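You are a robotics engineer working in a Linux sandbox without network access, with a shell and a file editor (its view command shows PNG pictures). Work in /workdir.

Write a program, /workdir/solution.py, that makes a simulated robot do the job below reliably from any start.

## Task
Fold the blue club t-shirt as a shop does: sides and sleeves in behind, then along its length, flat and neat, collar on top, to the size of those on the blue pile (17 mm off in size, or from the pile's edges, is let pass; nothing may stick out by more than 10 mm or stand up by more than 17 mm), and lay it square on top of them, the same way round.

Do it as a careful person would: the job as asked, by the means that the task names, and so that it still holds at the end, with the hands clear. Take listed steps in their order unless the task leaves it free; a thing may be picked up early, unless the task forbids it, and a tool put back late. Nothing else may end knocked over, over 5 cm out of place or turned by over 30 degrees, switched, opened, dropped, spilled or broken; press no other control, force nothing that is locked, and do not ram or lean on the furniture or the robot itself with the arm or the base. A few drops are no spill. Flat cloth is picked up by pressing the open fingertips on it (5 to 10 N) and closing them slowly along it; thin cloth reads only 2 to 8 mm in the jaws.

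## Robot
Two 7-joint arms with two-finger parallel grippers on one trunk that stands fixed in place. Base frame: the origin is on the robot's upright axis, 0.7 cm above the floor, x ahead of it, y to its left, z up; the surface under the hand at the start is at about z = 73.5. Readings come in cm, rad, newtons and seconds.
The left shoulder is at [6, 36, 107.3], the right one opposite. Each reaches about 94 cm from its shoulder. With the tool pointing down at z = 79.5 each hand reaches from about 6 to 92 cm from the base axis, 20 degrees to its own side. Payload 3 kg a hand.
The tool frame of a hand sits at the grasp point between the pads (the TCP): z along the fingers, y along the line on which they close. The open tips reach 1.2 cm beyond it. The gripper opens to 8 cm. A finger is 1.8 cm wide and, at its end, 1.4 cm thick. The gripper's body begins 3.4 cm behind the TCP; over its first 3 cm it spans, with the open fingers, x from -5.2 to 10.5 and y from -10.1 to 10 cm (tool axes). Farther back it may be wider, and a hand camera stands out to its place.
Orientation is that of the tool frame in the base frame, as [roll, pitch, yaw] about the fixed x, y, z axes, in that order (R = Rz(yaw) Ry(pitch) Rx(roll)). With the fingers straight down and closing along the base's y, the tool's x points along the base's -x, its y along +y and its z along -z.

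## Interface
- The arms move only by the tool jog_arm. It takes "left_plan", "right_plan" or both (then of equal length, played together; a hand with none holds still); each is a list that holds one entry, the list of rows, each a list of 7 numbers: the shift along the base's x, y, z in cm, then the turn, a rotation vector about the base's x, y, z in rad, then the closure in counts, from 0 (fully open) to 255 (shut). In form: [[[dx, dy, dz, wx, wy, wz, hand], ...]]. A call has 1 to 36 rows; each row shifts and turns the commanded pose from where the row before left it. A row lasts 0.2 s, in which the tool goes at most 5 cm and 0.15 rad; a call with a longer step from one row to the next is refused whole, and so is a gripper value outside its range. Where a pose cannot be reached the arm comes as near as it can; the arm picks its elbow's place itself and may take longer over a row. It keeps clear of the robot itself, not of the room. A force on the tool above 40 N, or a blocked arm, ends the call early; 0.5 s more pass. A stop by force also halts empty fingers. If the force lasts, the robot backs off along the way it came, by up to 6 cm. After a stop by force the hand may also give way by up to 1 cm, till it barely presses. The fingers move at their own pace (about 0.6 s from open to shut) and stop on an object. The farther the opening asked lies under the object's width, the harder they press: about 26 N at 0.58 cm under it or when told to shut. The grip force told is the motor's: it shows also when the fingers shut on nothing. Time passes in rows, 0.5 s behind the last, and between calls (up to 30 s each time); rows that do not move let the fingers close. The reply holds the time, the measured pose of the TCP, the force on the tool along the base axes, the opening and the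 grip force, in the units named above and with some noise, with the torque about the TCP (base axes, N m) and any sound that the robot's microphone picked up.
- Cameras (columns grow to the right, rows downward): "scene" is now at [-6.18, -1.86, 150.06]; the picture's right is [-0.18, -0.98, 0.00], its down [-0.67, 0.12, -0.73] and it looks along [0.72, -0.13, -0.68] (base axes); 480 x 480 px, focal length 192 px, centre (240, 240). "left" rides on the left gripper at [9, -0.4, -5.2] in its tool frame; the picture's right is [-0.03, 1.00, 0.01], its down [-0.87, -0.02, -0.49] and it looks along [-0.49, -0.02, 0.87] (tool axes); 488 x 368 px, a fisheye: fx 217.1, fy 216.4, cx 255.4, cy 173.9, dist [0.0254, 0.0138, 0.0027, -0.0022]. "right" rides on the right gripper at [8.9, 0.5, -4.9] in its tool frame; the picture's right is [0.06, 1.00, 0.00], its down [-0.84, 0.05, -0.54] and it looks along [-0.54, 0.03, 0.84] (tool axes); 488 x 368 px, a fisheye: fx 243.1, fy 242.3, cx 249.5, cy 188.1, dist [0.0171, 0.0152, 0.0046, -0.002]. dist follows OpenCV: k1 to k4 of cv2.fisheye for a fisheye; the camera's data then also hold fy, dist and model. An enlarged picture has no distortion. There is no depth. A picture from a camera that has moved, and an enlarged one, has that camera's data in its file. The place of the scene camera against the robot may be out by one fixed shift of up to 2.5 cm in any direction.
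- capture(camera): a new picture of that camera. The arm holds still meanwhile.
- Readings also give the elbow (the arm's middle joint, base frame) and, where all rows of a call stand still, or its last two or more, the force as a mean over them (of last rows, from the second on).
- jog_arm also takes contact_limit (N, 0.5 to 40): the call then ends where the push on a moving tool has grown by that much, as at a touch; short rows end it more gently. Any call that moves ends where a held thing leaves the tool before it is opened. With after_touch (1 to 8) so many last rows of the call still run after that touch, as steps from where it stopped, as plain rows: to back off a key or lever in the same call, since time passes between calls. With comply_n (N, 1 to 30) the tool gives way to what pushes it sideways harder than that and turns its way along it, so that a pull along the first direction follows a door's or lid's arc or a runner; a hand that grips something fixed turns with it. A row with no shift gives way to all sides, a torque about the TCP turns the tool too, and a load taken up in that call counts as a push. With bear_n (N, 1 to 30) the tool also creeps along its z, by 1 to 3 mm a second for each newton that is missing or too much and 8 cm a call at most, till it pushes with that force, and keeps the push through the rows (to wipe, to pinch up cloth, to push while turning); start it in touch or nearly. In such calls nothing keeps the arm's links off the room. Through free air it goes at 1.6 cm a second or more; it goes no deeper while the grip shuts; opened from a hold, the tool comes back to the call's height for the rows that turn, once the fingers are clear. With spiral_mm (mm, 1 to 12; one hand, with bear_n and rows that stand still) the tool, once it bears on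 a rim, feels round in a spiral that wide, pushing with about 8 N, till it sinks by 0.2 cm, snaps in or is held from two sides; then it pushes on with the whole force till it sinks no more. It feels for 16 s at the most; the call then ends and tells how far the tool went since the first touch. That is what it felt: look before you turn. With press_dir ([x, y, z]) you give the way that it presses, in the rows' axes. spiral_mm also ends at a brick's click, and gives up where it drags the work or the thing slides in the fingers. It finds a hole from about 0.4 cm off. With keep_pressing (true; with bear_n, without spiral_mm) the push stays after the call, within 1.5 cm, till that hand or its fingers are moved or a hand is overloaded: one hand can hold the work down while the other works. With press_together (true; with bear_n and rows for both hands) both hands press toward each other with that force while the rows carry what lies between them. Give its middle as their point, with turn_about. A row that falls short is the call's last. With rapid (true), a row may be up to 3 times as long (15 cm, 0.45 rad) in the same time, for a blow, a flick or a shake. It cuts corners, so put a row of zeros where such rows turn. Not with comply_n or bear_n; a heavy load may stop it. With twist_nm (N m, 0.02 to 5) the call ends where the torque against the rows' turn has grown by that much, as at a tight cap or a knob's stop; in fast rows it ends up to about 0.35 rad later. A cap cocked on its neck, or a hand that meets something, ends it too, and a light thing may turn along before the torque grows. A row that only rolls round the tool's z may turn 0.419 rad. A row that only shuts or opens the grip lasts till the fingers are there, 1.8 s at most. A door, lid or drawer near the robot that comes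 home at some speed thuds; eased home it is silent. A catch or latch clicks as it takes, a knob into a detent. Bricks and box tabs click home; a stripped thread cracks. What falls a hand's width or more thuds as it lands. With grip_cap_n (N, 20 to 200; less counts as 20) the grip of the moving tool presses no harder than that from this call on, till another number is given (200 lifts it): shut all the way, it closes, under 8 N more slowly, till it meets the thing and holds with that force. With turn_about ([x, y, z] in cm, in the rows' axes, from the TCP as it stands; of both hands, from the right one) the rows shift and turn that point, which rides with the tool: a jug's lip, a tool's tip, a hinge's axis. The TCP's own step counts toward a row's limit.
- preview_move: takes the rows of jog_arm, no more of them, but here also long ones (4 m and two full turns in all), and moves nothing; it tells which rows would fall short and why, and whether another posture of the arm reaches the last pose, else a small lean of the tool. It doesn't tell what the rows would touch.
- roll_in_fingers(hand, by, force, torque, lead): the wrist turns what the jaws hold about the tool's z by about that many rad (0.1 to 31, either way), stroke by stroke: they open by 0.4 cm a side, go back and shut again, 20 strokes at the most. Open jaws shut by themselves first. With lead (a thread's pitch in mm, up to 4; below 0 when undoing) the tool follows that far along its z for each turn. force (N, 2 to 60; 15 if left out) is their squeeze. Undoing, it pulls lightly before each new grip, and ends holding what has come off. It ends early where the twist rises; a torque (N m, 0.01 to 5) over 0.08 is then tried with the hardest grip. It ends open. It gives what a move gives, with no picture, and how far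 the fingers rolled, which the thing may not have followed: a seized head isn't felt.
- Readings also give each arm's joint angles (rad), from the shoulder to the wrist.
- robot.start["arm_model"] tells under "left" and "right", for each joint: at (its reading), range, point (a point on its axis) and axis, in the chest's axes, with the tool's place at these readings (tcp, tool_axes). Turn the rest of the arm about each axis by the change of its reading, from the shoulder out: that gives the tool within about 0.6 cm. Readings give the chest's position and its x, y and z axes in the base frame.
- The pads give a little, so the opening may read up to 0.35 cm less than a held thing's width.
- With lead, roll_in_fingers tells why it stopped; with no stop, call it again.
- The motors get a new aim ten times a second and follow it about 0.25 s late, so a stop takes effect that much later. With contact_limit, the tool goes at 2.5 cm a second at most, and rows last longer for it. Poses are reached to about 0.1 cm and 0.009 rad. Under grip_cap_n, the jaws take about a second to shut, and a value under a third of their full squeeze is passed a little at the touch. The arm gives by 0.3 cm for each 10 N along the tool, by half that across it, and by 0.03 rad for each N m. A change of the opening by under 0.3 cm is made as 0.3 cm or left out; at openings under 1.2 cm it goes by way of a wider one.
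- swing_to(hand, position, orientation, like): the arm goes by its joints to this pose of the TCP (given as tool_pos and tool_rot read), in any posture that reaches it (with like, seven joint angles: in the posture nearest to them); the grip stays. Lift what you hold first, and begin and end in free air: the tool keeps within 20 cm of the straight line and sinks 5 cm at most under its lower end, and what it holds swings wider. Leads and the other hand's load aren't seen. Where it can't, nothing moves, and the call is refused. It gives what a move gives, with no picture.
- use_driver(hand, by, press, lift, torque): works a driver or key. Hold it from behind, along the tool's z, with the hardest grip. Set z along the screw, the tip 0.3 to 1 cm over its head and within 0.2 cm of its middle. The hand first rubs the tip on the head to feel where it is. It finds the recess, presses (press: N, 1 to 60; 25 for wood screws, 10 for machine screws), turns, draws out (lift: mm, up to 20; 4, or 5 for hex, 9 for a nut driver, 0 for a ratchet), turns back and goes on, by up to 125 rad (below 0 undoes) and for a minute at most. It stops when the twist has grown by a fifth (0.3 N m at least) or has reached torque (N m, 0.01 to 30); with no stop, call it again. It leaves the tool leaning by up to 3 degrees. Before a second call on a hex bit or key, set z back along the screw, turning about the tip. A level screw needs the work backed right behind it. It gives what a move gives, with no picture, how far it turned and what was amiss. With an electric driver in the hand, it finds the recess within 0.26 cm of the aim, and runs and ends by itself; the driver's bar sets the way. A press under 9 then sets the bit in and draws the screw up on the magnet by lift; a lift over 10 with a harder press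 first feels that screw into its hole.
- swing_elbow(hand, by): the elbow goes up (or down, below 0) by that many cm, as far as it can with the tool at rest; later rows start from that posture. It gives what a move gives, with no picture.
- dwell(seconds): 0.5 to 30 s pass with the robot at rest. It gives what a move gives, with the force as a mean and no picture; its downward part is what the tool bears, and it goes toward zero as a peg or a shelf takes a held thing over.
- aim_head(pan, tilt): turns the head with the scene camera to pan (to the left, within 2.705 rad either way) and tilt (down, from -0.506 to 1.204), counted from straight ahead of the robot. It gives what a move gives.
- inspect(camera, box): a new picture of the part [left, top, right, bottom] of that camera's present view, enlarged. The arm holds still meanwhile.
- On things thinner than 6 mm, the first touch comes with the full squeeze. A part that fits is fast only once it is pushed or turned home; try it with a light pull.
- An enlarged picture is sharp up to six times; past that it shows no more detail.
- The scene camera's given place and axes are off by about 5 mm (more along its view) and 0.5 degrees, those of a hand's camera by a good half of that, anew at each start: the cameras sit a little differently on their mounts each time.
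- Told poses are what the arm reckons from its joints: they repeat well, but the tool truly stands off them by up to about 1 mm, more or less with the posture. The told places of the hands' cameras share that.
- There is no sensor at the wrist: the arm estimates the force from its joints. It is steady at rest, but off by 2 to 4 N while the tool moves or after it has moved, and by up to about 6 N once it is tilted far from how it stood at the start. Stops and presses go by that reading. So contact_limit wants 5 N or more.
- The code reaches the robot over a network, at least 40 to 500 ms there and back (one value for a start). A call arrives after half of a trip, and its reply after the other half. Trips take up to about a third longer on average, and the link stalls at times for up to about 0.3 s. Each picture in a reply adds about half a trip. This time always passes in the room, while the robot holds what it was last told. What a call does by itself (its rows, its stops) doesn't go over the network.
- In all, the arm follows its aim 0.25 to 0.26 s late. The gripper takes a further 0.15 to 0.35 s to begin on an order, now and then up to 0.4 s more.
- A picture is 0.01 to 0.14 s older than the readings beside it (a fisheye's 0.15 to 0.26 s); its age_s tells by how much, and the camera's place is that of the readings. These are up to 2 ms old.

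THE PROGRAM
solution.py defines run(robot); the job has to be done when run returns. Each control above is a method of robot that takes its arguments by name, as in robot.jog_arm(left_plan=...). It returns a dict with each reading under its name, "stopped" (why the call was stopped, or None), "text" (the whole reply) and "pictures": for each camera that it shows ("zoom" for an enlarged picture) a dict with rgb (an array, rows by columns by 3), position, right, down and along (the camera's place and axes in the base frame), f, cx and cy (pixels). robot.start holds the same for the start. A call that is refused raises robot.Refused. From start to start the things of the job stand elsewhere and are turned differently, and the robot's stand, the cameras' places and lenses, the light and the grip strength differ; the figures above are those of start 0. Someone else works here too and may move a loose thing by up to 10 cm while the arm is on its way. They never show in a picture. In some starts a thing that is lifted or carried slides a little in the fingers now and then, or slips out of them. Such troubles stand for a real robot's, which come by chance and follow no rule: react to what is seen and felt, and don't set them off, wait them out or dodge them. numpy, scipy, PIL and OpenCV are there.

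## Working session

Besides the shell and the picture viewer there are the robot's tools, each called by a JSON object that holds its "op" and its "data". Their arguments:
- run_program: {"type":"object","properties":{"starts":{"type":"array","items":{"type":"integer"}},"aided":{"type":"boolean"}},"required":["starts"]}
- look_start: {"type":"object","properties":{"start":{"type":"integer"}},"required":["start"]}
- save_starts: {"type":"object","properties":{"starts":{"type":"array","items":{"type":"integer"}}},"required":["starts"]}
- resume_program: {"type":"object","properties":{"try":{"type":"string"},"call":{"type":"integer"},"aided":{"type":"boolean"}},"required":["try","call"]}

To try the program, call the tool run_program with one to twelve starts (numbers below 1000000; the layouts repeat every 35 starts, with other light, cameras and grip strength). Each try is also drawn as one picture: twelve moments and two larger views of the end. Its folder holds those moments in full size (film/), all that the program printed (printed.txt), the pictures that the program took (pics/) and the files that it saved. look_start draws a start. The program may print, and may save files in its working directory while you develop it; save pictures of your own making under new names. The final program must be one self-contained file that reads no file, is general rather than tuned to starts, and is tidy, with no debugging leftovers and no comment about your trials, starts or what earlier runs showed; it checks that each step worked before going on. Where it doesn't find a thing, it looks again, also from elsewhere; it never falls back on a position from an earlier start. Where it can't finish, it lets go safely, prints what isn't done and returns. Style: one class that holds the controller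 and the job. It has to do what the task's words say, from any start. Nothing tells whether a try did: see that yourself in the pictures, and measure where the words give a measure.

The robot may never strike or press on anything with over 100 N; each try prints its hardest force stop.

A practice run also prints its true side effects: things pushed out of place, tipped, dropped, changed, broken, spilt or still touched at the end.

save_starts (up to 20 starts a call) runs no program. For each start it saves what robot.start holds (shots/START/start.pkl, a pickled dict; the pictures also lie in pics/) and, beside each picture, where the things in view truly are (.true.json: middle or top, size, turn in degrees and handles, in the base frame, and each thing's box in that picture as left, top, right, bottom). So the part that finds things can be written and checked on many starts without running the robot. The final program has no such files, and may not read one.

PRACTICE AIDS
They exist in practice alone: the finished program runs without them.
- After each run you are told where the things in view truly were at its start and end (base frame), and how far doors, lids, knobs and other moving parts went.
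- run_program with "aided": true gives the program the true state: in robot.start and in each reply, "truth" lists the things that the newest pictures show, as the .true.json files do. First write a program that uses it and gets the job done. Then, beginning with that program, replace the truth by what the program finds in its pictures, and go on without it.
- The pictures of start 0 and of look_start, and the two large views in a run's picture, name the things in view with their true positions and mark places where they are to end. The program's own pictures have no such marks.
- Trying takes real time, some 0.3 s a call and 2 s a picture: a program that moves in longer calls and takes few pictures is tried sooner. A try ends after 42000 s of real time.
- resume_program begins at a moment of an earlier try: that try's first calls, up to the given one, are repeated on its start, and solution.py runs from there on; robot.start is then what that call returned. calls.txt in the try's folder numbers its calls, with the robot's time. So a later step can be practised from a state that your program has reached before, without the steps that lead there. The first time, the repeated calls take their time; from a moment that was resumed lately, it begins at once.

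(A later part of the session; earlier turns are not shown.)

```bash
cd /workdir && sed -n 1,520p dev/main.py
```

```text
"""Folds the club t-shirt as a shop does and lays it on the pile.

Lengths are in cm and angles in rad. A pose is [x, y, height over the table,
yaw, lean x, lean y], where the lean is the way the fingers point off the
vertical. On a piece of cloth, v runs from its near end along it, u to its left.
"""
from contextlib import suppress
from itertools import cycle
from types import SimpleNamespace

import cv2
import numpy as np
from scipy import ndimage, stats
from scipy.spatial.transform import Rotation

HANDS = ("left", "right")
SIDE = {"left": 1, "right": -1}
OTHER = {"left": "right", "right": "left"}
SHOULDER = {hand: np.array([6.0, 36.0 * SIDE[hand], 107.3]) for hand in HANDS}
FINGERS_DOWN = Rotation.from_matrix(np.diag([-1.0, 1.0, -1.0]))
FINGER_TIP = 1.2                    # beyond the TCP
WRIST_BACK, WRIST_OFFSET, WRIST_REACH = 20.7, 8.8, 70.8
EASY_REACH = 77.0                   # how far ahead both hands still work upright
ROUGH_TABLE_Z = 73.5
MOST_ROWS = 36                      # in one call

SCALE = 5                           # pixels per cm in the plan views
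PLAN_CORNER = np.array([10.0, -80.0])
PLAN = PLAN_CORNER + np.dstack(np.meshgrid(np.arange(105 * SCALE), np.arange(160 * SCALE))) / SCALE

# The rough cut of the shirt as u, v: hem, armpit, cuff, sleeve's tip, shoulder, collar, neck.
HALF_CUT = np.array([[15.5, 0], [15.5, 25], [19, 24.5], [24, 33], [15, 39.5], [5, 43.5], [0, 42.4]])
CUT = np.vstack([HALF_CUT, HALF_CUT[::-1] * [-1, 1]])
CORNERS = {"hem": CUT[[0, -1]], "sleeves": CUT[[3, -4]]}

TOLERANCE = 1.7                     # in size, and from the pile's edges
NARROWER = np.array([0.2, 2.4])     # than the pile, at the sleeves and at the hem
FOLD_LOSS = np.array([1.8, 0.7])    # width that the bend and the pinch take up there


def unit(vector):
    return np.asarray(vector, float) / (np.linalg.norm(vector) + 1e-12)


def heading(angle):
    return np.array([np.cos(angle), np.sin(angle)])


def bearing(vector):
    return np.arctan2(vector[1], vector[0])


def left_of(vector):
    return np.array([-vector[1], vector[0]])


def wrap(angle):
    return (angle + np.pi) % (2 * np.pi) - np.pi


def disc(radius):
    return cv2.getStructuringElement(cv2.MORPH_ELLIPSE, (2 * round(radius * SCALE) + 1,) * 2)


class ShirtFolder:
    """The controller and the job. A step that has not worked raises RuntimeError."""

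    def __init__(self, robot):
        self.robot = robot
        self.state = dict(robot.start)
        self.closure = {hand: 0 for hand in HANDS}
        self.table = ROUGH_TABLE_Z
        self.ahead = None           # square to the table's near edge
        self.near = None            # the near edge, along `ahead`
        self.mat = None             # where the free table ends on the left
        self.origin = None          # where the middle of the spread shirt's hem belongs
        self.pile = None
        self.shirt_at = None
        self.misses = 0             # pinches in a row that caught nothing

    # ------------------------------------------------------------------ motion

    def call(self, name, **arguments):
        try:
            reply = getattr(self.robot, name)(**arguments)
        except self.robot.Refused as refusal:
            raise RuntimeError(f"{name} was refused: {refusal}") from refusal
        self.state.update(reply)
        return reply

    def tool(self, hand):
        return (np.array(self.state[f"{hand}_tool_pos"], float),
                Rotation.from_euler("xyz", self.state[f"{hand}_tool_rot"]))

    @staticmethod
    def easy_yaw(hand, xy):
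        """The yaw in the middle of the wrist's range."""
        return bearing(np.asarray(xy)[:2] - SHOULDER[hand][:2]) - SIDE[hand] * np.pi / 4

    def pose(self, hand, xy, height, camera, lean=(0, 0)):
        """The pose with the hand's camera on the side `camera`, as far as the wrist turns."""
        middle = self.easy_yaw(hand, xy)
        yaw = middle + np.clip(wrap(bearing(camera) + np.pi - middle), -2.7, 2.7)
        return np.array([*xy, height, yaw, *lean], float)

    def now(self, hand):
        position, rotation = self.tool(hand)
        fingers = rotation.apply([0, 0, 1])
        lean = unit(fingers[:2]) * np.arccos(np.clip(-fingers[2], -1, 1))
        camera = (Rotation.from_rotvec([lean[1], -lean[0], 0]).inv() * rotation).apply([1, 0, 0])
        model = self.state["arm_model"][hand]
        wrist = self.state[f"{hand}_joint angles"][6] - np.mean(model["range"][6])
        rough = self.easy_yaw(hand, position) + SIDE[hand] * wrist
        yaw = rough + wrap(bearing(-camera) - rough)
        return np.array([*position[:2], position[2] - self.table, yaw, *lean])

    @staticmethod
    def rotation(pose):
        return (Rotation.from_rotvec([pose[5], -pose[4], 0])
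                * Rotation.from_rotvec([0, 0, pose[3]]) * FINGERS_DOWN)

    def reaches(self, hand, pose):
        fingers = self.rotation(pose).apply([0, 0, 1])
        wrist = pose[:3] + [0, 0, self.table] - WRIST_BACK * fingers - SHOULDER[hand]
        across = np.linalg.norm(np.cross(wrist, fingers)) - WRIST_OFFSET
        return np.hypot(wrist @ fingers, across) < WRIST_REACH

    def leant(self, hand, pose, way=None):
        """The pose, leaning as much as the reach demands: outward, unless a way is given."""
        way = unit(pose[:2] - SHOULDER[hand][:2]) if way is None else way
        for extra in np.arange(0, 0.86, 0.02):
            leaning = pose + [0, 0, 0, 0, *(extra * way)]
            if self.reaches(hand, leaning):
                break
        return leaning

    def frame(self, hand, pose):
        """The position and the rotation that stand for a pose."""
        pose = self.leant(hand, pose)
        return pose[:3] + [0, 0, self.table], self.rotation(pose)

    def grip(self, hand, xy, camera):
        """A pose on flat cloth. It leans only about the closing line, so that both tips touch."""
        pose = self.pose(hand, xy, 1.8, camera)
        if self.reaches(hand, pose):
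            return pose
        outward = bearing(xy - SHOULDER[hand][:2])
        for freedom in (0.8, 0.5, 0.25, 0):
            way = heading(outward + np.clip(wrap(bearing(camera) - outward), -freedom, freedom))
            pose = self.leant(hand, self.pose(hand, xy, 1.8, way), way)
            if np.linalg.norm(pose[4:]) < 0.4:
                break
        return pose

    def rows(self, waypoints, step, coarseness=1):
        """The rows that take the hands through waypoints, each a dict of poses by hand."""
        hands = list(waypoints[0])
        last = {hand: self.now(hand) for hand in hands}
        frames = [[self.tool(hand) for hand in hands]]
        for goal in waypoints:
            change = {hand: goal[hand] - last[hand] for hand in hands}
            parts = self.parts(change.values(), step * coarseness, 0.14 * coarseness)
            frames += [[self.frame(hand, last[hand] + change[hand] * (part + 1) / parts)
                        for hand in hands] for part in range(parts)]
            last = goal
        rows = {hand: [] for hand in hands}
        for before, after in zip(frames, frames[1:]):
            change = [np.r_[b[0] - a[0], (b[1] * a[1].inv()).as_rotvec()]
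                      for a, b in zip(before, after)]
            parts = self.parts(change, 4.99 * coarseness, 0.149 * coarseness)
            for hand, shift in zip(hands, change):
                rows[hand] += [[*(shift / parts), self.closure[hand]]] * parts
        return rows

    @staticmethod
    def plans(rows, first=0):
        return {f"{hand}_plan": [np.array(plan[first:first + MOST_ROWS], float).tolist()]
                for hand, plan in rows.items()}

    def feasible(self, *waypoints):
        """Whether the arms would get through the waypoints without falling short."""
        reply = self.call("preview_move", **self.plans(self.rows(waypoints, 4.8, 6)))
        return "fall short" not in reply["text"]

    def move(self, *waypoints, step=4.8, **options):
        """Takes the hands through waypoints, and tells whether a touch ended the move."""
        holding = [hand for hand in HANDS if self.holds(hand)]
        stopped = self.play(self.rows(waypoints, step), **options)
        if not all(self.holds(hand) for hand in holding):
            raise RuntimeError("the cloth slipped out of the fingers")
        if stopped and "contact_limit" not in options:
            raise RuntimeError(f"the arm was stopped: {stopped}")
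        return stopped

    @staticmethod
    def parts(changes, step, turn):
        """Into how many rows these changes of pose have to be cut."""
        return int(np.ceil(max(max(np.linalg.norm(change[:3]) / step,
                                   np.linalg.norm(change[3:]) / turn, 1) for change in changes)))

    def play(self, rows, **options):
        """Sends rows to the arms, and tells why they were stopped, if they were."""
        for first in range(0, len(next(iter(rows.values()))), MOST_ROWS):
            reply = self.call("jog_arm", **self.plans(rows, first), **options)
            if "out of reach" in reply["text"]:
                raise RuntimeError("a pose was out of reach")
            if reply["stopped"]:
                return reply["stopped"]
        return None

    def set_opening(self, hands, opening):
        """Sets the opening for the rows that follow."""
        for hand in hands:
            self.closure[hand] = round(255 * (1 - opening / 8))

    def stand(self, hands, rows=1, **options):
        self.play({hand: [[0] * 6 + [self.closure[hand]]] * rows for hand in hands}, **options)

    def holds(self, hand):
        return self.closure[hand] == 255 and self.state[f"{hand}_gripper_width"] > 0.08

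    def spot(self, ahead, left):
        """A place in the working area."""
        return self.origin + ahead * self.ahead + left * left_of(self.ahead)

    def rest_pose(self, hand):
        """Out of the other hand's way; on the right no farther out than the pile."""
        leftward = left_of(self.ahead)
        ahead = (SHOULDER[hand][:2] - self.origin) @ self.ahead + 52
        side = 36 if hand == "left" else max(-36, (self.pile.centre - self.origin) @ leftward + 3)
        return self.pose(hand, self.spot(ahead, side), 30, SIDE[hand] * leftward)

    def rest(self, hands=HANDS):
        self.move({hand: self.rest_pose(hand) for hand in hands})
        self.raise_elbows(hands)

    def raise_elbows(self, hands):
        """Brings arms that have drifted sideways back upright, clear of the wall and each other."""
        for hand in hands:
            position, rotation = self.tool(hand)
            wrist = position - WRIST_BACK * rotation.apply([0, 0, 1]) - SHOULDER[hand]
            elbow = self.state[f"{hand}_elbow"] - SHOULDER[hand]
            joints = np.array(self.state[f"{hand}_joint angles"])
            if abs(joints[2]) > 1.3 or abs(elbow[:2] @ left_of(unit(wrist[:2]))) > 10:
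                joints[[0, 1, 2, 4]] = -SIDE[hand] * bearing(wrist), joints[1] * np.cos(joints[2]), 0, 0
                with suppress(RuntimeError):
                    self.call("swing_to", hand=hand, position=position.tolist(), like=joints.tolist(),
                              orientation=list(self.state[f"{hand}_tool_rot"]))

    @staticmethod
    def raised(poses, *heights):
        """The poses higher up: all by one height, or each by its own."""
        return {hand: pose + [0, 0, by, 0, 0, 0] for (hand, pose), by in zip(poses.items(), cycle(heights))}

    def lifted(self, by, hands=HANDS):
        return self.raised({hand: self.now(hand) for hand in hands}, by)

    def press(self, grips, opening, view, force):
        """Sets the fingertips on the cloth at the given poses, if it still lies as in `view`."""
        self.set_opening(grips, opening)
        if view is not None:
            self.move(self.raised(grips, 9, 4))
            hand = next(iter(grips))
            close = self.plan_view(self.picture(hand))
            around = close.seen & (np.linalg.norm(PLAN - grips[hand][:2], axis=2) < 6)
            if np.mean(close.cloth[around] != view.cloth[around]) > 0.25:
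                raise RuntimeError("the shirt was moved")
        self.move(self.raised(grips, 9, 4), *(self.raised(grips, by) for by in (2, 0.7, 0)))
        self.stand(grips, rows=5, bear_n=force)

    def pinch(self, grips, opening, view=None, force=6, **while_closing):
        self.press(grips, opening, view, force)
        self.set_opening(grips, 0)
        self.stand(grips, **while_closing)
        if not all(self.holds(hand) for hand in grips):
            self.misses += 1
            self.release(grips, opening, rise=5)
            raise RuntimeError("the pinch caught no cloth")
        self.misses = 0

    def inset(self, usual):
        """How far inside the outline to pinch: deeper after a miss."""
        return usual + 0.6 * (self.misses % 4)

    def release(self, hands, opening=3.3, drift=(0, 0), rise=8.5):
        """Opens the fingers and draws them up out of the cloth."""
        self.set_opening(hands, opening)
        self.stand(hands)
        with suppress(RuntimeError):
            self.move({hand: self.now(hand) + [*drift, 4, 0, 0, 0] for hand in hands},
                      {hand: self.now(hand) + [*drift, rise, 0, 0, 0] for hand in hands})

    def let_go(self):
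        """Lowers whatever is still held onto the working area and frees the hands."""
        holding = [hand for hand in HANDS if self.holds(hand)]
        idle = [hand for hand in HANDS if hand not in holding[-1:]]
        self.release(idle)
        self.rest(idle)
        for hand in holding[-1:]:
            pose = self.now(hand)
            self.move({hand: np.r_[self.spot(20, 0), max(pose[2], 8), pose[3], 0, 0]},
                      {hand: np.r_[self.spot(20, 12 * SIDE[hand]), 5, pose[3], 0, 0]})
            self.release([hand])
            self.rest([hand])

    # ------------------------------------------------------------------ vision

    def picture(self, camera):
        """A new picture, with each pixel's blueness against the grey of the room."""
        shot = dict(self.call("capture", camera=camera)["pictures"][camera])
        colour = cv2.GaussianBlur(shot["rgb"].astype(np.float32), (0, 0), 0.7) + 6
        blueness = np.log(colour[..., 2] / colour[..., 0])
        lit = colour.sum(axis=2) > 50
        greyish = lit & (blueness < np.percentile(blueness[lit], 25) + 0.3)
        shot["blueness"] = np.where(lit, blueness - np.median(blueness[greyish]), 0)
        shot["brightness"] = np.log(colour.sum(axis=2))
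        if camera in HANDS:
            shot["gripper"] = (*self.tool(camera), self.state[f"{camera}_gripper_width"])
        return shot

    @staticmethod
    def segment(shot, points):
        """What a picture shows on a grid of points in space."""
        rays = points - shot["position"]
        x, y, z = (rays @ shot[axis] for axis in ("right", "down", "along"))
        if shot.get("model") == "fisheye":
            radius = np.hypot(x, y) + 1e-9
            angle = np.arctan2(radius, z)
            gain = angle * np.polyval([*shot["dist"][::-1], 1], angle ** 2) / radius
        else:
            gain = 1 / np.maximum(z, 1e-3)
        column = (shot["cx"] + shot["f"] * x * gain).astype(np.float32)
        row = (shot["cy"] + shot.get("fy", shot["f"]) * y * gain).astype(np.float32)
        rows, columns = shot["blueness"].shape
        seen = (z > 0) & (column > 0) & (column < columns - 1) & (row > 0) & (row < rows - 1)
        if "gripper" in shot:
            position, rotation, opening = shot["gripper"]
            eye, ways = rotation.inv().apply(shot["position"] - position), rays @ rotation.as_matrix()
            at_fingers = eye + ways * (eye[0] - 1) / np.maximum(-ways[..., :1], 1e-3)
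            in_gap = np.abs(at_fingers[..., 1]) < 0.4 * opening - 0.5
            seen &= at_fingers[..., 2] > np.where(in_gap, -1.2, 1.6)
        blueness = cv2.remap(shot["blueness"], column, row, cv2.INTER_LINEAR) * seen
        blue = cv2.morphologyEx(np.uint8(blueness > 0.36), cv2.MORPH_CLOSE, disc(0.6))
        cloth = ndimage.binary_fill_holes(blue)
        emblem = cv2.morphologyEx(np.uint8(cloth & (blueness < 0.12)), cv2.MORPH_OPEN, disc(0.4))
        return SimpleNamespace(seen=seen, blueness=blueness, cloth=cloth, emblem=emblem > 0,
                               brightness=cv2.remap(shot["brightness"], column, row, cv2.INTER_LINEAR))

    def plan_view(self, shot, height=0.4):
        """The picture as a plan of what lies at this height over the free table."""
        view = self.segment(shot, np.dstack([PLAN, np.full(PLAN.shape[:2], self.table + height)]))
        if self.mat is not None:
            view.cloth &= PLAN @ left_of(self.ahead) < self.mat
            view.emblem &= view.cloth
        return view

    def picture_from_above(self, xy, height=41, aside=0):
        """A picture by the right hand's camera from above a place, or from this far to its left."""
        camera = heading(bearing(xy - SHOULDER["right"][:2]) - 0.6)
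        goal = {"right": self.pose("right", xy - 6.3 * camera + [0, aside], height, camera, 0.4 * camera)}
        if self.origin is not None:
            goal["left"] = self.rest_pose("left")
        self.move(goal)
        self.raise_elbows(goal)
        return self.picture("right")

    @staticmethod
    def patches(mask, least):
        """The connected parts of a mask with at least this area, the largest first."""
        labels, _ = ndimage.label(mask)
        areas = np.bincount(labels.ravel())[1:] / SCALE ** 2
        return [labels == index + 1 for index in np.argsort(-areas) if areas[index] >= least]

    @staticmethod
    def tips(mask, radius, bluntest=0.4):
        """The corners of an outline, the sharpest first, each with its outward direction."""
        outline = max(cv2.findContours(mask.astype(np.uint8), cv2.RETR_EXTERNAL,
                                       cv2.CHAIN_APPROX_NONE)[0], key=len)[:, 0]
        fill = cv2.filter2D(mask.astype(np.float32), -1, disc(radius) / disc(radius).sum())
        fill = fill[outline[:, 1], outline[:, 0]]
        inside, found = PLAN[mask], []
        for index in np.argsort(fill):
            point = PLAN_CORNER + outline[index] / SCALE
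            if found and fill[index] > bluntest:
                break
            if all(np.linalg.norm(point - tip.point) > 4 for tip in found):
                around = inside[np.linalg.norm(inside - point, axis=1) < radius]
                found.append(SimpleNamespace(point=point, out=unit(point - around.mean(axis=0))))
        return found

    @staticmethod
    def sample(mask, points):
        column, row = np.moveaxis((points - PLAN_CORNER) * SCALE, -1, 0)
        return ndimage.map_coordinates(mask.astype(np.float32), [row, column], order=0)

    def borders(self, mask, centre, axis, stations):
        """How far the cloth goes to the left and to the right of stations on a line."""
        ticks = np.arange(0, 32, 0.1)
        reaches = []
        for side in (1, -1):
            cloth = self.sample(mask, centre + np.asarray(stations, float)[:, None, None] * axis
                                + side * ticks[:, None] * left_of(axis))
            reaches.append(np.cumprod(cloth, axis=1).sum(axis=1) * 0.1 - 0.05)
        return dict(zip(HANDS, reaches))

    def measure(self, mask, centre, axis):
        """Place, direction and size of a piece of cloth whose sides are straight up to the armpits."""
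        for _ in range(3):
            back, front = self.borders(mask, centre, left_of(axis), np.linspace(-6, 6, 25)).values()
            back, front = np.median(back), np.percentile(front, 90)
            stations = np.linspace(2 - back, min(front - 3.5, 23 - back), 40)
            left, right = self.borders(mask, centre, axis, stations).values()
            slope = stats.theilslopes((left - right) / 2, stations)[0]
            offset = np.median((left - right) / 2 - slope * stations)
            centre = centre + offset * left_of(axis)
            axis = unit(axis + slope * left_of(axis))
            centre = centre + (front - back) / 2 * axis
        length = back + front
        return SimpleNamespace(mask=mask, centre=centre, axis=axis, foot=centre - length / 2 * axis,
                               length=length, width=np.median(left + right),
                               middle=PLAN[mask].mean(axis=0))

    @staticmethod
    def place(piece, u, v):
        return piece.foot + u * left_of(piece.axis) + v * piece.axis

    def ends(self, piece, stations):
        """v of the near and of the far outline of a piece at these u."""
        back, front = self.borders(piece.mask, piece.centre, left_of(piece.axis), stations).values()
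        return piece.length / 2 - back, piece.length / 2 + front

    @staticmethod
    def extreme(piece, u, v, inset=0.0):
        """The piece's outermost point in the direction (u, v), moved inward by `inset`."""
        way = unit(u * left_of(piece.axis) + v * piece.axis)
        points = PLAN[piece.mask]
        return points[points @ way > (points @ way).max() - 0.2].mean(axis=0) - inset * way

    # ---------------------------------------------------------------- the room

    def survey(self):
        """Finds the table's height and edges, the pile and the shirt, and a place to work."""
        self.call("aim_head", pan=0.0, tilt=0.8)
        for x, lean in ((47, -0.25), (47, -0.5), (58, -0.35)):
            self.move({hand: self.pose(hand, [x, 23 * SIDE[hand]], 33, [-1, 0], [lean, 0])
                       for hand in HANDS})
            shots = [self.picture(camera) for camera in ("right", "left", "scene")]
            if self.find_edges(shots):
                break
        else:
            raise RuntimeError("the table's edges were not found")
        self.touch_table(shots)
        self.find_edges(shots)
        self.find_pile(shots)
        self.choose_origin()
        self.shirt_at = self.spot(20, 0)

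    def choose_origin(self):
        """Puts the working area before the robot, between the mat and the pile."""
        pile, leftward = self.pile, left_of(self.ahead)
        pile_edge = pile.centre @ leftward + (abs(pile.axis @ leftward) * pile.length
                                              + abs(pile.axis @ self.ahead) * pile.width) / 2
        before_robot = -max(self.near + 21, 58) * self.ahead[1]
        side = min(max(min(before_robot, self.mat - 31), pile_edge + 28), self.mat - 28)
        hem = max(self.near + 1.5, (38.5 - side * leftward[0]) / self.ahead[0])
        self.origin = hem * self.ahead + side * leftward

    def find_edges(self, shots):
        """Finds the table's wooden edges: the near one, and the one beside the mat on the left."""
        blueness = np.full(PLAN.shape[:2], np.nan)
        for shot in shots:
            view = self.plan_view(shot, 0)
            own_side = np.abs(PLAN[..., 1] - shot["position"][1]) < shot["position"][2] - self.table
            blueness = np.where(np.isnan(blueness) & view.seen & own_side, view.blueness, blueness)
        wood = PLAN[(blueness < -0.2) & (np.abs(PLAN[..., 1]) < 45)]
        best = 0
        for angle in np.radians(np.arange(-25, 25, 0.25)):
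            offsets = wood @ heading(angle)
            counts = np.convolve(np.histogram(offsets, 300, (15, 75))[0], np.ones(4), "same")
            if counts.max() > best:
                best, self.ahead = counts.max(), heading(angle)
                band = np.abs(offsets - 15 - 0.2 * counts.argmax()) < 2
                self.near = np.percentile(offsets[band], 90)
        if best < 25 * SCALE:
            return False
        along, across = PLAN @ self.ahead - self.near, PLAN @ left_of(self.ahead)
        top = (along > 2) & (along < 18) & ~np.isnan(blueness)
        wooden, across = blueness[top] < -0.17, across[top]
        for border in np.arange(0, 62, 0.5):
            strip = np.abs(across - border) < 0.5
            if strip.any() and wooden[strip].mean() > 0.6:
                self.mat = border - 0.5
                return True
        return False

    def touch_table(self, shots):
        """Feels the table's height with the left hand, on a bare spot."""
        cloth = np.any([self.plan_view(shot).cloth for shot in shots], axis=0)
        along, across = PLAN @ self.ahead, PLAN @ left_of(self.ahead)
        room = np.minimum(ndimage.distance_transform_edt(~cloth) / SCALE, self.mat + 4 - across)
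        room[(np.abs(along - max(self.near + 7, 46)) > 3) | (np.abs(PLAN[..., 1] - 22) > 14)] = 0
        spot = PLAN[np.unravel_index(room.argmax(), room.shape)]
        over, low, under = ({"left": self.pose("left", spot, height, [-1, 0])}
                            for height in (30, 4.8, -2))
        self.move(over, low)
        if not self.move(under, step=0.14, contact_limit=6):
            raise RuntimeError("the table was not felt")
        self.table = self.tool("left")[0][2] - FINGER_TIP
        self.move(over, {"left": self.pose("left", [56, 46], 30, [0, 1])})

    def emblems(self, view):
        """The printed fishes in a view: each one's middle and the way to its collar."""
        found = []
        for patch in self.patches(view.emblem, 12):
            centre = PLAN[patch].mean(axis=0)
            spread, axes = np.linalg.eigh(np.cov(PLAN[patch].T))
            if spread[1] > 16 or not 2 < spread[1] / spread[0] < 12:
                continue
            axis = axes[:, 0]
            v, u = (PLAN - centre) @ axis, (PLAN - centre) @ left_of(axis)
```

```bash
cd /workdir && sed -n 520,900p dev/main.py
```

```text
            v, u = (PLAN - centre) @ axis, (PLAN - centre) @ left_of(axis)
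            beside = (np.abs(u) < 4) & (np.abs(v) > 2.8) & (np.abs(v) < 7)
            if view.cloth[beside].mean() > 0.95:
                lettering_ahead = (view.blueness[beside & (v > 0)].mean()
                                   < view.blueness[beside & (v < 0)].mean())
                found.append((centre, -axis if lettering_ahead else axis))
        return found

    def emblem_near(self, shot, height, place):
        return min(self.emblems(self.plan_view(shot, height)), default=None,
                   key=lambda emblem: np.linalg.norm(emblem[0] - place))

    def find_pile(self, shots):
        """Finds the pile by its emblem, and its height by the emblem's parallax."""
        views = [self.plan_view(shot, 4) for shot in shots]
        guesses = [centre for view in views for centre, _ in self.emblems(view)]
        guesses += sorted((PLAN[patch].mean(axis=0) for view in views
                           for patch in self.patches(view.cloth, 40)), key=lambda place: place[1])
        for guess in guesses:
            eyes, seen = [], []
            for height, aside in ((36, 0), (28, 18), (28, 0)):
                shot = self.picture_from_above(guess, height, aside)
                emblem = self.emblem_near(shot, 4, guess)
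                if emblem is None:
                    break
                guess = emblem[0]
                eyes, seen = eyes[-1:] + [shot["position"]], seen[-1:] + [guess]
            if emblem is None:
                continue
            slopes = [(eye[:2] - at) / (eye[2] - self.table - 4) for eye, at in zip(eyes, seen)]
            closing = slopes[0] - slopes[1]
            height = 4 + (seen[1] - seen[0]) @ closing / (closing @ closing)
            self.pile = self.folded_shirt(shot, height, guess)
            if self.pile is not None:
                return
        raise RuntimeError("the pile was not found")

    def folded_shirt(self, shot, height, near):
        """Measures the folded shirt whose emblem lies at this height, nearest to a place."""
        found = self.emblem_near(shot, height, near)
        if found is None:
            return None
        emblem, axis = found
        piece = self.measure(self.plan_view(shot, height - 0.7).cloth, emblem, axis)
        piece.emblem, piece.emblem_axis, piece.height = emblem, axis, height
        return piece if 12 < piece.width < 24 and 16 < piece.length < 30 else None

    def look_at_pile(self):
        """Measures the pile anew, as it may have been moved."""
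        for height in (28, 38, 28):
            above = self.pile.centre
            pile = self.folded_shirt(self.picture_from_above(above, height), self.pile.height, above)
            if pile is not None:
                self.pile = pile
                self.choose_origin()
                if np.linalg.norm(pile.centre - above) < 3:
                    return
        raise RuntimeError("the pile was not found again")

    def shirt_in(self, view):
        """The largest piece of cloth that is not the pile, or None."""
        offsets = PLAN - self.pile.centre
        on_pile = ((np.abs(offsets @ self.pile.axis) < self.pile.length / 2 + 1.5)
                   & (np.abs(offsets @ left_of(self.pile.axis)) < self.pile.width / 2 + 1.5))
        beyond_pile = offsets @ left_of(self.ahead) < 0
        return next(iter(self.patches(view.cloth & ~on_pile & ~beyond_pile, 120)), None)

    def look_at_shirt(self, height=0.4):
        """A plan view from above the shirt, and the shirt's measures in it."""
        for _ in range(4):
            shot = self.picture_from_above(self.shirt_at - 3.5 * self.ahead)
            emblem = self.emblem_near(shot, self.pile.height, self.pile.emblem)
            if emblem is not None and 2.5 < np.linalg.norm(emblem[0] - self.pile.emblem) < 15:
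                self.look_at_pile()
            view = self.plan_view(shot, height)
            mask = self.shirt_in(view)
            if mask is None:
                mask = self.shirt_in(self.plan_view(self.picture("scene")))
                self.shirt_at = self.spot(20, 0) if mask is None else PLAN[mask].mean(axis=0)
                continue
            above, self.shirt_at = self.shirt_at, PLAN[mask].mean(axis=0)
            whole = view.seen[ndimage.binary_dilation(mask, iterations=2)].all()
            if np.linalg.norm(self.shirt_at - above) < (8 if whole else 2):
                return view, self.measure(mask, self.shirt_at, self.ahead)
        raise RuntimeError("the shirt was not found")

    # --------------------------------------------------------------- spreading

    def recognise(self, shirt):
        """Fits the cut, folded once across the table, to the outline.

        Gives how well it fits, the way from hem to collar, and the corners that lie open.
        """
        size, middle = 72, np.array([0, 21])
        row, column = np.mgrid[:size + 16, :size + 16] - (size + 16) / 2
        frames = [np.array([left_of(axis), axis]) for axis in
                  (heading(bearing(self.ahead) + turn) for turn in np.linspace(-0.3, 0.3, 5))]
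        outlines = [self.sample(shirt.mask, shirt.middle + np.dstack([column, row]) @ frame)
                    for frame in frames]
        best = SimpleNamespace(match=0)
        for angle in np.linspace(0, 2 * np.pi, 60, endpoint=False):
            turn = np.array([heading(angle), left_of(heading(angle))])
            whole = cv2.fillPoly(np.zeros((4 * size,) * 2, np.float32),
                                 [np.int32(4 * ((CUT - middle) @ turn + size / 2))], 1)[::4, ::4]
            for crease in range(0, 29, 2):
                line = size // 2 + crease
                folded = whole * (np.arange(size) < line)[:, None]
                flap = slice(2 * line - size, line)
                folded[flap] = np.maximum(folded[flap], whole[:line - 1:-1])
                for frame, outline in zip(frames, outlines):
                    _, shared, _, at = cv2.minMaxLoc(cv2.matchTemplate(outline, folded, cv2.TM_CCORR))
                    match = shared / (outline.sum() + folded.sum() - shared)
                    if match > best.match:
                        best = SimpleNamespace(match=match, turn=turn, crease=crease, frame=frame,
                                               shift=np.array(at) - 8, axis=turn[1] @ frame)
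        tips = self.tips(shirt.mask, 4)
        for name, corners in CORNERS.items():
            corners = (corners - middle) @ best.turn
            corners[:, 1] = best.crease - np.abs(best.crease - corners[:, 1])
            found = []
            for corner in shirt.middle + (corners + best.shift) @ best.frame:
                tip = min(tips, key=lambda tip: np.linalg.norm(tip.point - corner))
                if best.match > 0.8 and np.linalg.norm(tip.point - corner) < 6:
                    found.append(tip)
            setattr(best, name, sorted(found, key=lambda tip: -tip.point @ left_of(self.ahead)))
        return best

    def body_is_flat(self, shirt):
        """Whether the body is straight and at its full length, with the hem's corners out."""
        sides = self.borders(shirt.mask, shirt.foot, shirt.axis, np.linspace(4, 20, 17))
        missing = [(self.place(shirt, side * shirt.width / 2, 0) - self.extreme(shirt, side, -1))
                   @ unit(side * left_of(shirt.axis) - shirt.axis) for side in (1, -1)]
        drops = shirt.length - self.ends(shirt, [13, -13])[1]
        return (1.28 < shirt.length / shirt.width < 1.46 and shirt.length > 40
                and all(np.abs(side - shirt.width / 2).max() < 1.3 for side in sides.values())
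                and max(missing) < 1.6 and drops.min() > 1.5 and drops.max() < 5.5
                and shirt.foot @ self.ahead > self.near - 1)

    def sleeve_reach(self, shirt, side):
        """How far a sleeve's tip is out, in lengths of the shirt; 0.8 is all the way."""
        tip = self.extreme(shirt, side, 0.3) - shirt.foot
        return (side * tip @ left_of(shirt.axis) + 0.3 * tip @ shirt.axis) / shirt.length

    def offset(self, shirt):
        """How far the chest lies to the left of the working area's middle."""
        return (self.place(shirt, 0, 30) - self.origin) @ left_of(self.ahead)

    def spread(self):
        """Works the shirt from any state till it lies flat on its face, hem toward the robot."""
        picker, unrolled = "left", 0
        for _ in range(30):
            try:
                holding = [hand for hand in HANDS if self.holds(hand)]
                if holding:
                    picker = holding[-1]
                    self.draw_out(picker)
                    self.pinch_far_corner(picker)
                    self.lay_hanging_side_out()
                view, shirt = self.look_at_shirt()
                sleeves = [self.sleeve_reach(shirt, side) for side in (1, -1)]
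                face_up = (view.emblem & shirt.mask).sum() > 8 * SCALE ** 2
                if not self.is_unfolded(shirt):
                    self.unfold(view, shirt, OTHER[picker])
                elif face_up and shirt.foot @ self.ahead > self.near:
                    self.flip(view, shirt)
                elif face_up or not self.body_is_flat(shirt):
                    unrolled = 0
                    self.lay_by_shoulders(view, shirt)
                elif self.offset(shirt) > 2:
                    self.slide("right", view, shirt)
                elif min(sleeves) < 0.775 and sum(sleeves) > unrolled + 0.02 or self.offset(shirt) < -4:
                    self.slide("left", view, shirt)
                    unrolled = sum(sleeves)
                else:
                    return view, shirt
            except RuntimeError as setback:
                print(f"Spreading goes on after a setback: {setback}.")
                holding = [hand for hand in HANDS if self.holds(hand)]
                self.release([hand for hand in HANDS if hand not in holding[-1:]])
        raise RuntimeError("the shirt could not be spread out")

    def is_unfolded(self, shirt):
        """Whether the outline is that of the cut, collar away; the hem may hang over the edge."""
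        corners = np.array([self.place(shirt, u, v + shirt.length - CUT[:, 1].max()) for u, v in CUT])
        cut = cv2.fillPoly(np.zeros(PLAN.shape[:2]), [np.int32((corners - PLAN_CORNER) * SCALE)], 1) > 0
        on_table = PLAN @ self.ahead > self.near
        return (cut & shirt.mask)[on_table].sum() > 0.82 * (cut | shirt.mask)[on_table].sum()

    def unfold(self, view, shirt, hand):
        """Takes up the hem if it lies open, else the sleeves, else one corner with `hand`."""
        fit = self.recognise(shirt)
        if self.take_corners(view, fit.hem, 0):
            self.lay_by_hem(self.span())
        elif self.take_corners(view, fit.sleeves, np.pi / 2):
            self.lay_hanging_side_out()
        elif shirt.mask.sum() > 600 * SCALE ** 2:
            self.pick(view, shirt, hand, lambda point: -point @ self.ahead)
        else:
            self.pick(view, shirt, hand,
                      lambda point: np.mean(np.linalg.norm(PLAN[shirt.mask] - point, axis=1) > 11))

    def take_corners(self, view, tips, splay):
        """Pinches a left and a right corner, and tells whether the arms could get there.

        `splay` is how far the cameras turn outward from the robot's side.
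        """
        if self.misses > 1 or len(tips) < 2 or np.linalg.norm(tips[0].point - tips[1].point) < 20:
            return False
        back = bearing(left_of(tips[0].point - tips[1].point))
        grips = {hand: self.grip(hand, tip.point - self.inset(1.6) * tip.out, heading(back - SIDE[hand] * splay))
                 for hand, tip in zip(HANDS, tips)}
        if not (all(self.in_reach(hand, grip[:2]) for hand, grip in grips.items())
                and self.feasible(self.on_own_sides(grips), grips, self.raised(grips, 12))):
            return False
        self.move(self.on_own_sides(grips))
        self.pinch(grips, 3.3, view)
        return True

    def in_reach(self, hand, point):
        return np.linalg.norm(point - SHOULDER[hand][:2]) < 85.5 and point @ self.ahead > self.near + 0.5

    def pick(self, view, shirt, hand, merit):
        """Takes the tip with the greatest merit that is in reach, with `hand` if it can."""
        for tip in sorted(self.tips(shirt.mask, 6), key=lambda tip: -merit(tip.point)):
            point = tip.point - self.inset(1.8) * tip.out
            for taker in (hand, OTHER[hand]):
                if self.in_reach(taker, point):
                    self.rest([OTHER[taker]])
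                    self.pinch({taker: self.grip(taker, point, tip.out) + [0, 0, 0.3, 0, 0, 0]}, 5, view)
                    return
        raise RuntimeError("no part of the shirt is in reach")

    def pair(self, ahead, height, span, camera, left=0):
        """Both hands side by side, no farther ahead than they reach.

        `camera` is how far their cameras turn outward from ahead.
        """
        poses = {hand: self.pose(hand, self.spot(ahead, left + SIDE[hand] * span / 2), height,
                                 heading(bearing(self.ahead) + SIDE[hand] * camera)) for hand in HANDS}
        while not all(self.reaches(hand, self.leant(hand, pose)) for hand, pose in poses.items()):
            for pose in poses.values():
                pose[:2] -= 0.2 * self.ahead
        return poses

    def span(self):
        return np.linalg.norm(self.tool("left")[0] - self.tool("right")[0])

    def draw_out(self, hand):
        """Lets the shirt hang from one hand, then trails its lowest corners out on the table."""
        other, side = OTHER[hand], SIDE[hand]
        outward = side * left_of(self.ahead)
        away = self.rest_pose(other)
        watching = self.pose(other, self.spot(16, -10 * side), 24, -outward)

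        def holding(left, height):
            return self.pose(hand, self.spot(16, left * side), height, outward)

        start = self.now(hand)
        start[2] = max(start[2], 18)
        self.move({hand: start, other: away}, {hand: holding(-12, 54), other: away})
        self.move({hand: holding(-5, 48), other: away}, {hand: holding(10, 37), other: away},
                  {hand: holding(30, 22), other: watching})

    def pinch_far_corner(self, hand):
        """The free hand takes one of the farthest trailing corners.

        Behind a sleeve trail a corner of the hem and, away from the robot, the other sleeve.
        """
        other, held = OTHER[hand], self.now(hand)[:2]
        mask = self.shirt_in(self.plan_view(self.picture(other), 0.7))
        if mask is None:
            raise RuntimeError("the trailing shirt was not seen")
        trail = -SIDE[hand] * left_of(self.ahead)
        tips = [tip for tip in self.tips(mask, 3, 0.44)
                if (tip.point - held) @ trail > 18 and self.in_reach(other, tip.point)]
        if not tips:
            raise RuntimeError("no trailing corner was seen")
        reach = max(np.linalg.norm(tip.point - held) for tip in tips)
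        tip = max((tip for tip in tips if np.linalg.norm(tip.point - held) > reach - 5.5),
                  key=lambda tip: tip.point @ self.ahead)
        self.pinch({other: self.grip(other, tip.point - self.inset(1.1) * tip.out, tip.out + trail)}, 3.5)

    def lay_hanging_side_out(self):
        """Lets the shirt hang from both hands and lays its lower side toward the robot."""
        span = self.span() - 0.5
        self.move(self.lifted(5), *(self.pair(ahead, height, span, np.pi / 2) for ahead, height
                                    in ((14, 42), (-2, 41), (8, 34), (35, 14), (33, 4))))
        self.release(HANDS)
        self.shirt_at = self.spot(22, 0)

    def hem_corner(self, shirt, side, inset):
        """A place to pinch at a corner of the hem, on the table even if the hem overhangs."""
        corner = self.extreme(shirt, side, -1, self.inset(inset))
        return corner + max(0, self.near + 0.8 - corner @ self.ahead) * shirt.axis

    def flip(self, view, shirt):
        """Takes each corner of the hem with the other side's hand, which turns the shirt over."""
        first, second = HANDS if self.origin[1] < 0 else HANDS[::-1]
        side = SIDE[first]
        outward = side * left_of(shirt.axis)
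        self.rest([second])
        self.pinch({first: self.grip(first, self.hem_corner(shirt, -side, 1.6), shirt.axis)}, 3.3, view)
        self.move(self.lifted(5, [first]),
                  {first: self.pose(first, self.place(shirt, 0, 6), 17, shirt.axis)},
                  {first: self.pose(first, self.place(shirt, 22 * side, 14), 9, shirt.axis + outward,
                                    -0.3 * (shirt.axis + outward))}, step=4)
        self.pinch({second: self.grip(second, self.hem_corner(shirt, side, 1.6), -shirt.axis - outward)}, 3.3)
        self.lay_by_hem(shirt.width - 4)

    def lay_by_hem(self, span):
        """Lets the shirt hang from the corners of its hem and lays it down with the collar away."""
        end = min(3, EASY_REACH - 37 - self.origin @ self.ahead)
        self.move(self.lifted(5), self.pair(20, 36, span, np.pi),
                  self.pair(end + 45, 45, span, np.pi))
        self.move(*(self.pair(end + ahead, height, span, np.pi) for ahead, height
                    in ((44, 42.5), (38, 39), (23, 24), (8, 8), (0, 2.2))), step=4)
        self.release(HANDS)
        self.shirt_at = self.spot(end + 22, 0)

    def lay_by_shoulders(self, view, shirt):
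        """Hangs the shirt from its shoulders and draws it flat onto the table, hem first."""
        half = 0.43 * shirt.width
        tops = dict(zip(HANDS, self.ends(shirt, [half, -half])[1]))
        points = {hand: self.place(shirt, SIDE[hand] * half, tops[hand] - self.inset(1.3)) for hand in HANDS}
        if self.misses > 2 or not all(self.in_reach(hand, points[hand]) for hand in HANDS):
            grips = {hand: self.grip(hand, self.hem_corner(shirt, SIDE[hand], 1.6), -shirt.axis) for hand in HANDS}
            self.move(self.on_own_sides(grips))
            self.pinch(grips, 3.3, view)
            self.lay_by_hem(self.span())
            return
        self.pinch({hand: self.grip(hand, points[hand], heading(bearing(shirt.axis) + 0.35 * SIDE[hand]))
                    for hand in HANDS}, 3.2, view)
        span, drop = self.span(), 1.24 * shirt.width
        left = 8 if self.in_reach("right", self.spot(drop, 8 - half)) else 0
        self.move(self.lifted(6), self.pair(18, drop - 1, span, 0.35),
                  self.pair(8, drop + 6, span, 0.35, left))
        self.move(*(self.pair(ahead, height, span, 0.35, left) for ahead, height
                    in ((-4, drop + 2), (4, drop - 5), (drop - 5.5, 7), (drop, 2.6))), step=4)
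        self.release(HANDS)
        self.shirt_at = self.spot(22, 0)

    def slide(self, hand, view, shirt):
        """Draws the shirt to this hand's side under the fingertips, and sets it straight.

        This rolls the trailing sleeve out from under itself. Toward the things on the mat the
        hand goes with its narrow side first.
        """
        axis = unit(0.7 * self.ahead + 0.3 * unit(self.spot(22, 0)))
        offset = -1 if hand == "right" else min(12, self.mat - 18 - self.origin @ left_of(self.ahead))
        goal = SimpleNamespace(axis=axis, foot=self.spot(30.5, offset) - 30 * axis)
        start, end = ({hand: self.grip(hand, self.place(piece, SIDE[hand] * (shirt.width / 2 - 1), 0.53 * shirt.length),
                                       heading(bearing(piece.axis) - np.pi / 2 + 0.2 * SIDE[hand]))}
                      for piece in (shirt, goal))
        self.move({OTHER[hand]: self.rest_pose(OTHER[hand]), **self.raised(start, 9)})
        self.press(start, 8, view, 7)
        self.move({hand: self.now(hand) + end[hand] - start[hand]}, step=1.2, bear_n=7)
        self.move(self.lifted(6, [hand]))
        self.shirt_at = self.place(goal, 0, 22)

    # ----------------------------------------------------------------- folding

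    @staticmethod
    def arc(starts, goals, rise):
        """Waypoints on half an ellipse; with a rise of 1 it is half a circle."""
        arc = []
        for angle in np.linspace(0, np.pi, 9):
            arc.append({})
            for hand in starts:
                change = goals[hand] - starts[hand]
                arc[-1][hand] = starts[hand] + change * (1 - np.cos(angle)) / 2
                arc[-1][hand][2] += rise * np.linalg.norm(change[:2]) / 2 * np.sin(angle)
        return arc

    def turn_over(self, arc, opening):
        """Carries pinched cloth over and lets go; after a slip it is laid back."""
        try:
            self.move(*arc, step=4)
        except RuntimeError:
            here = self.lifted(0)
            done = np.argmin([sum(np.linalg.norm((poses[hand] - here[hand])[:3]) for hand in HANDS)
                              for poses in arc])
```

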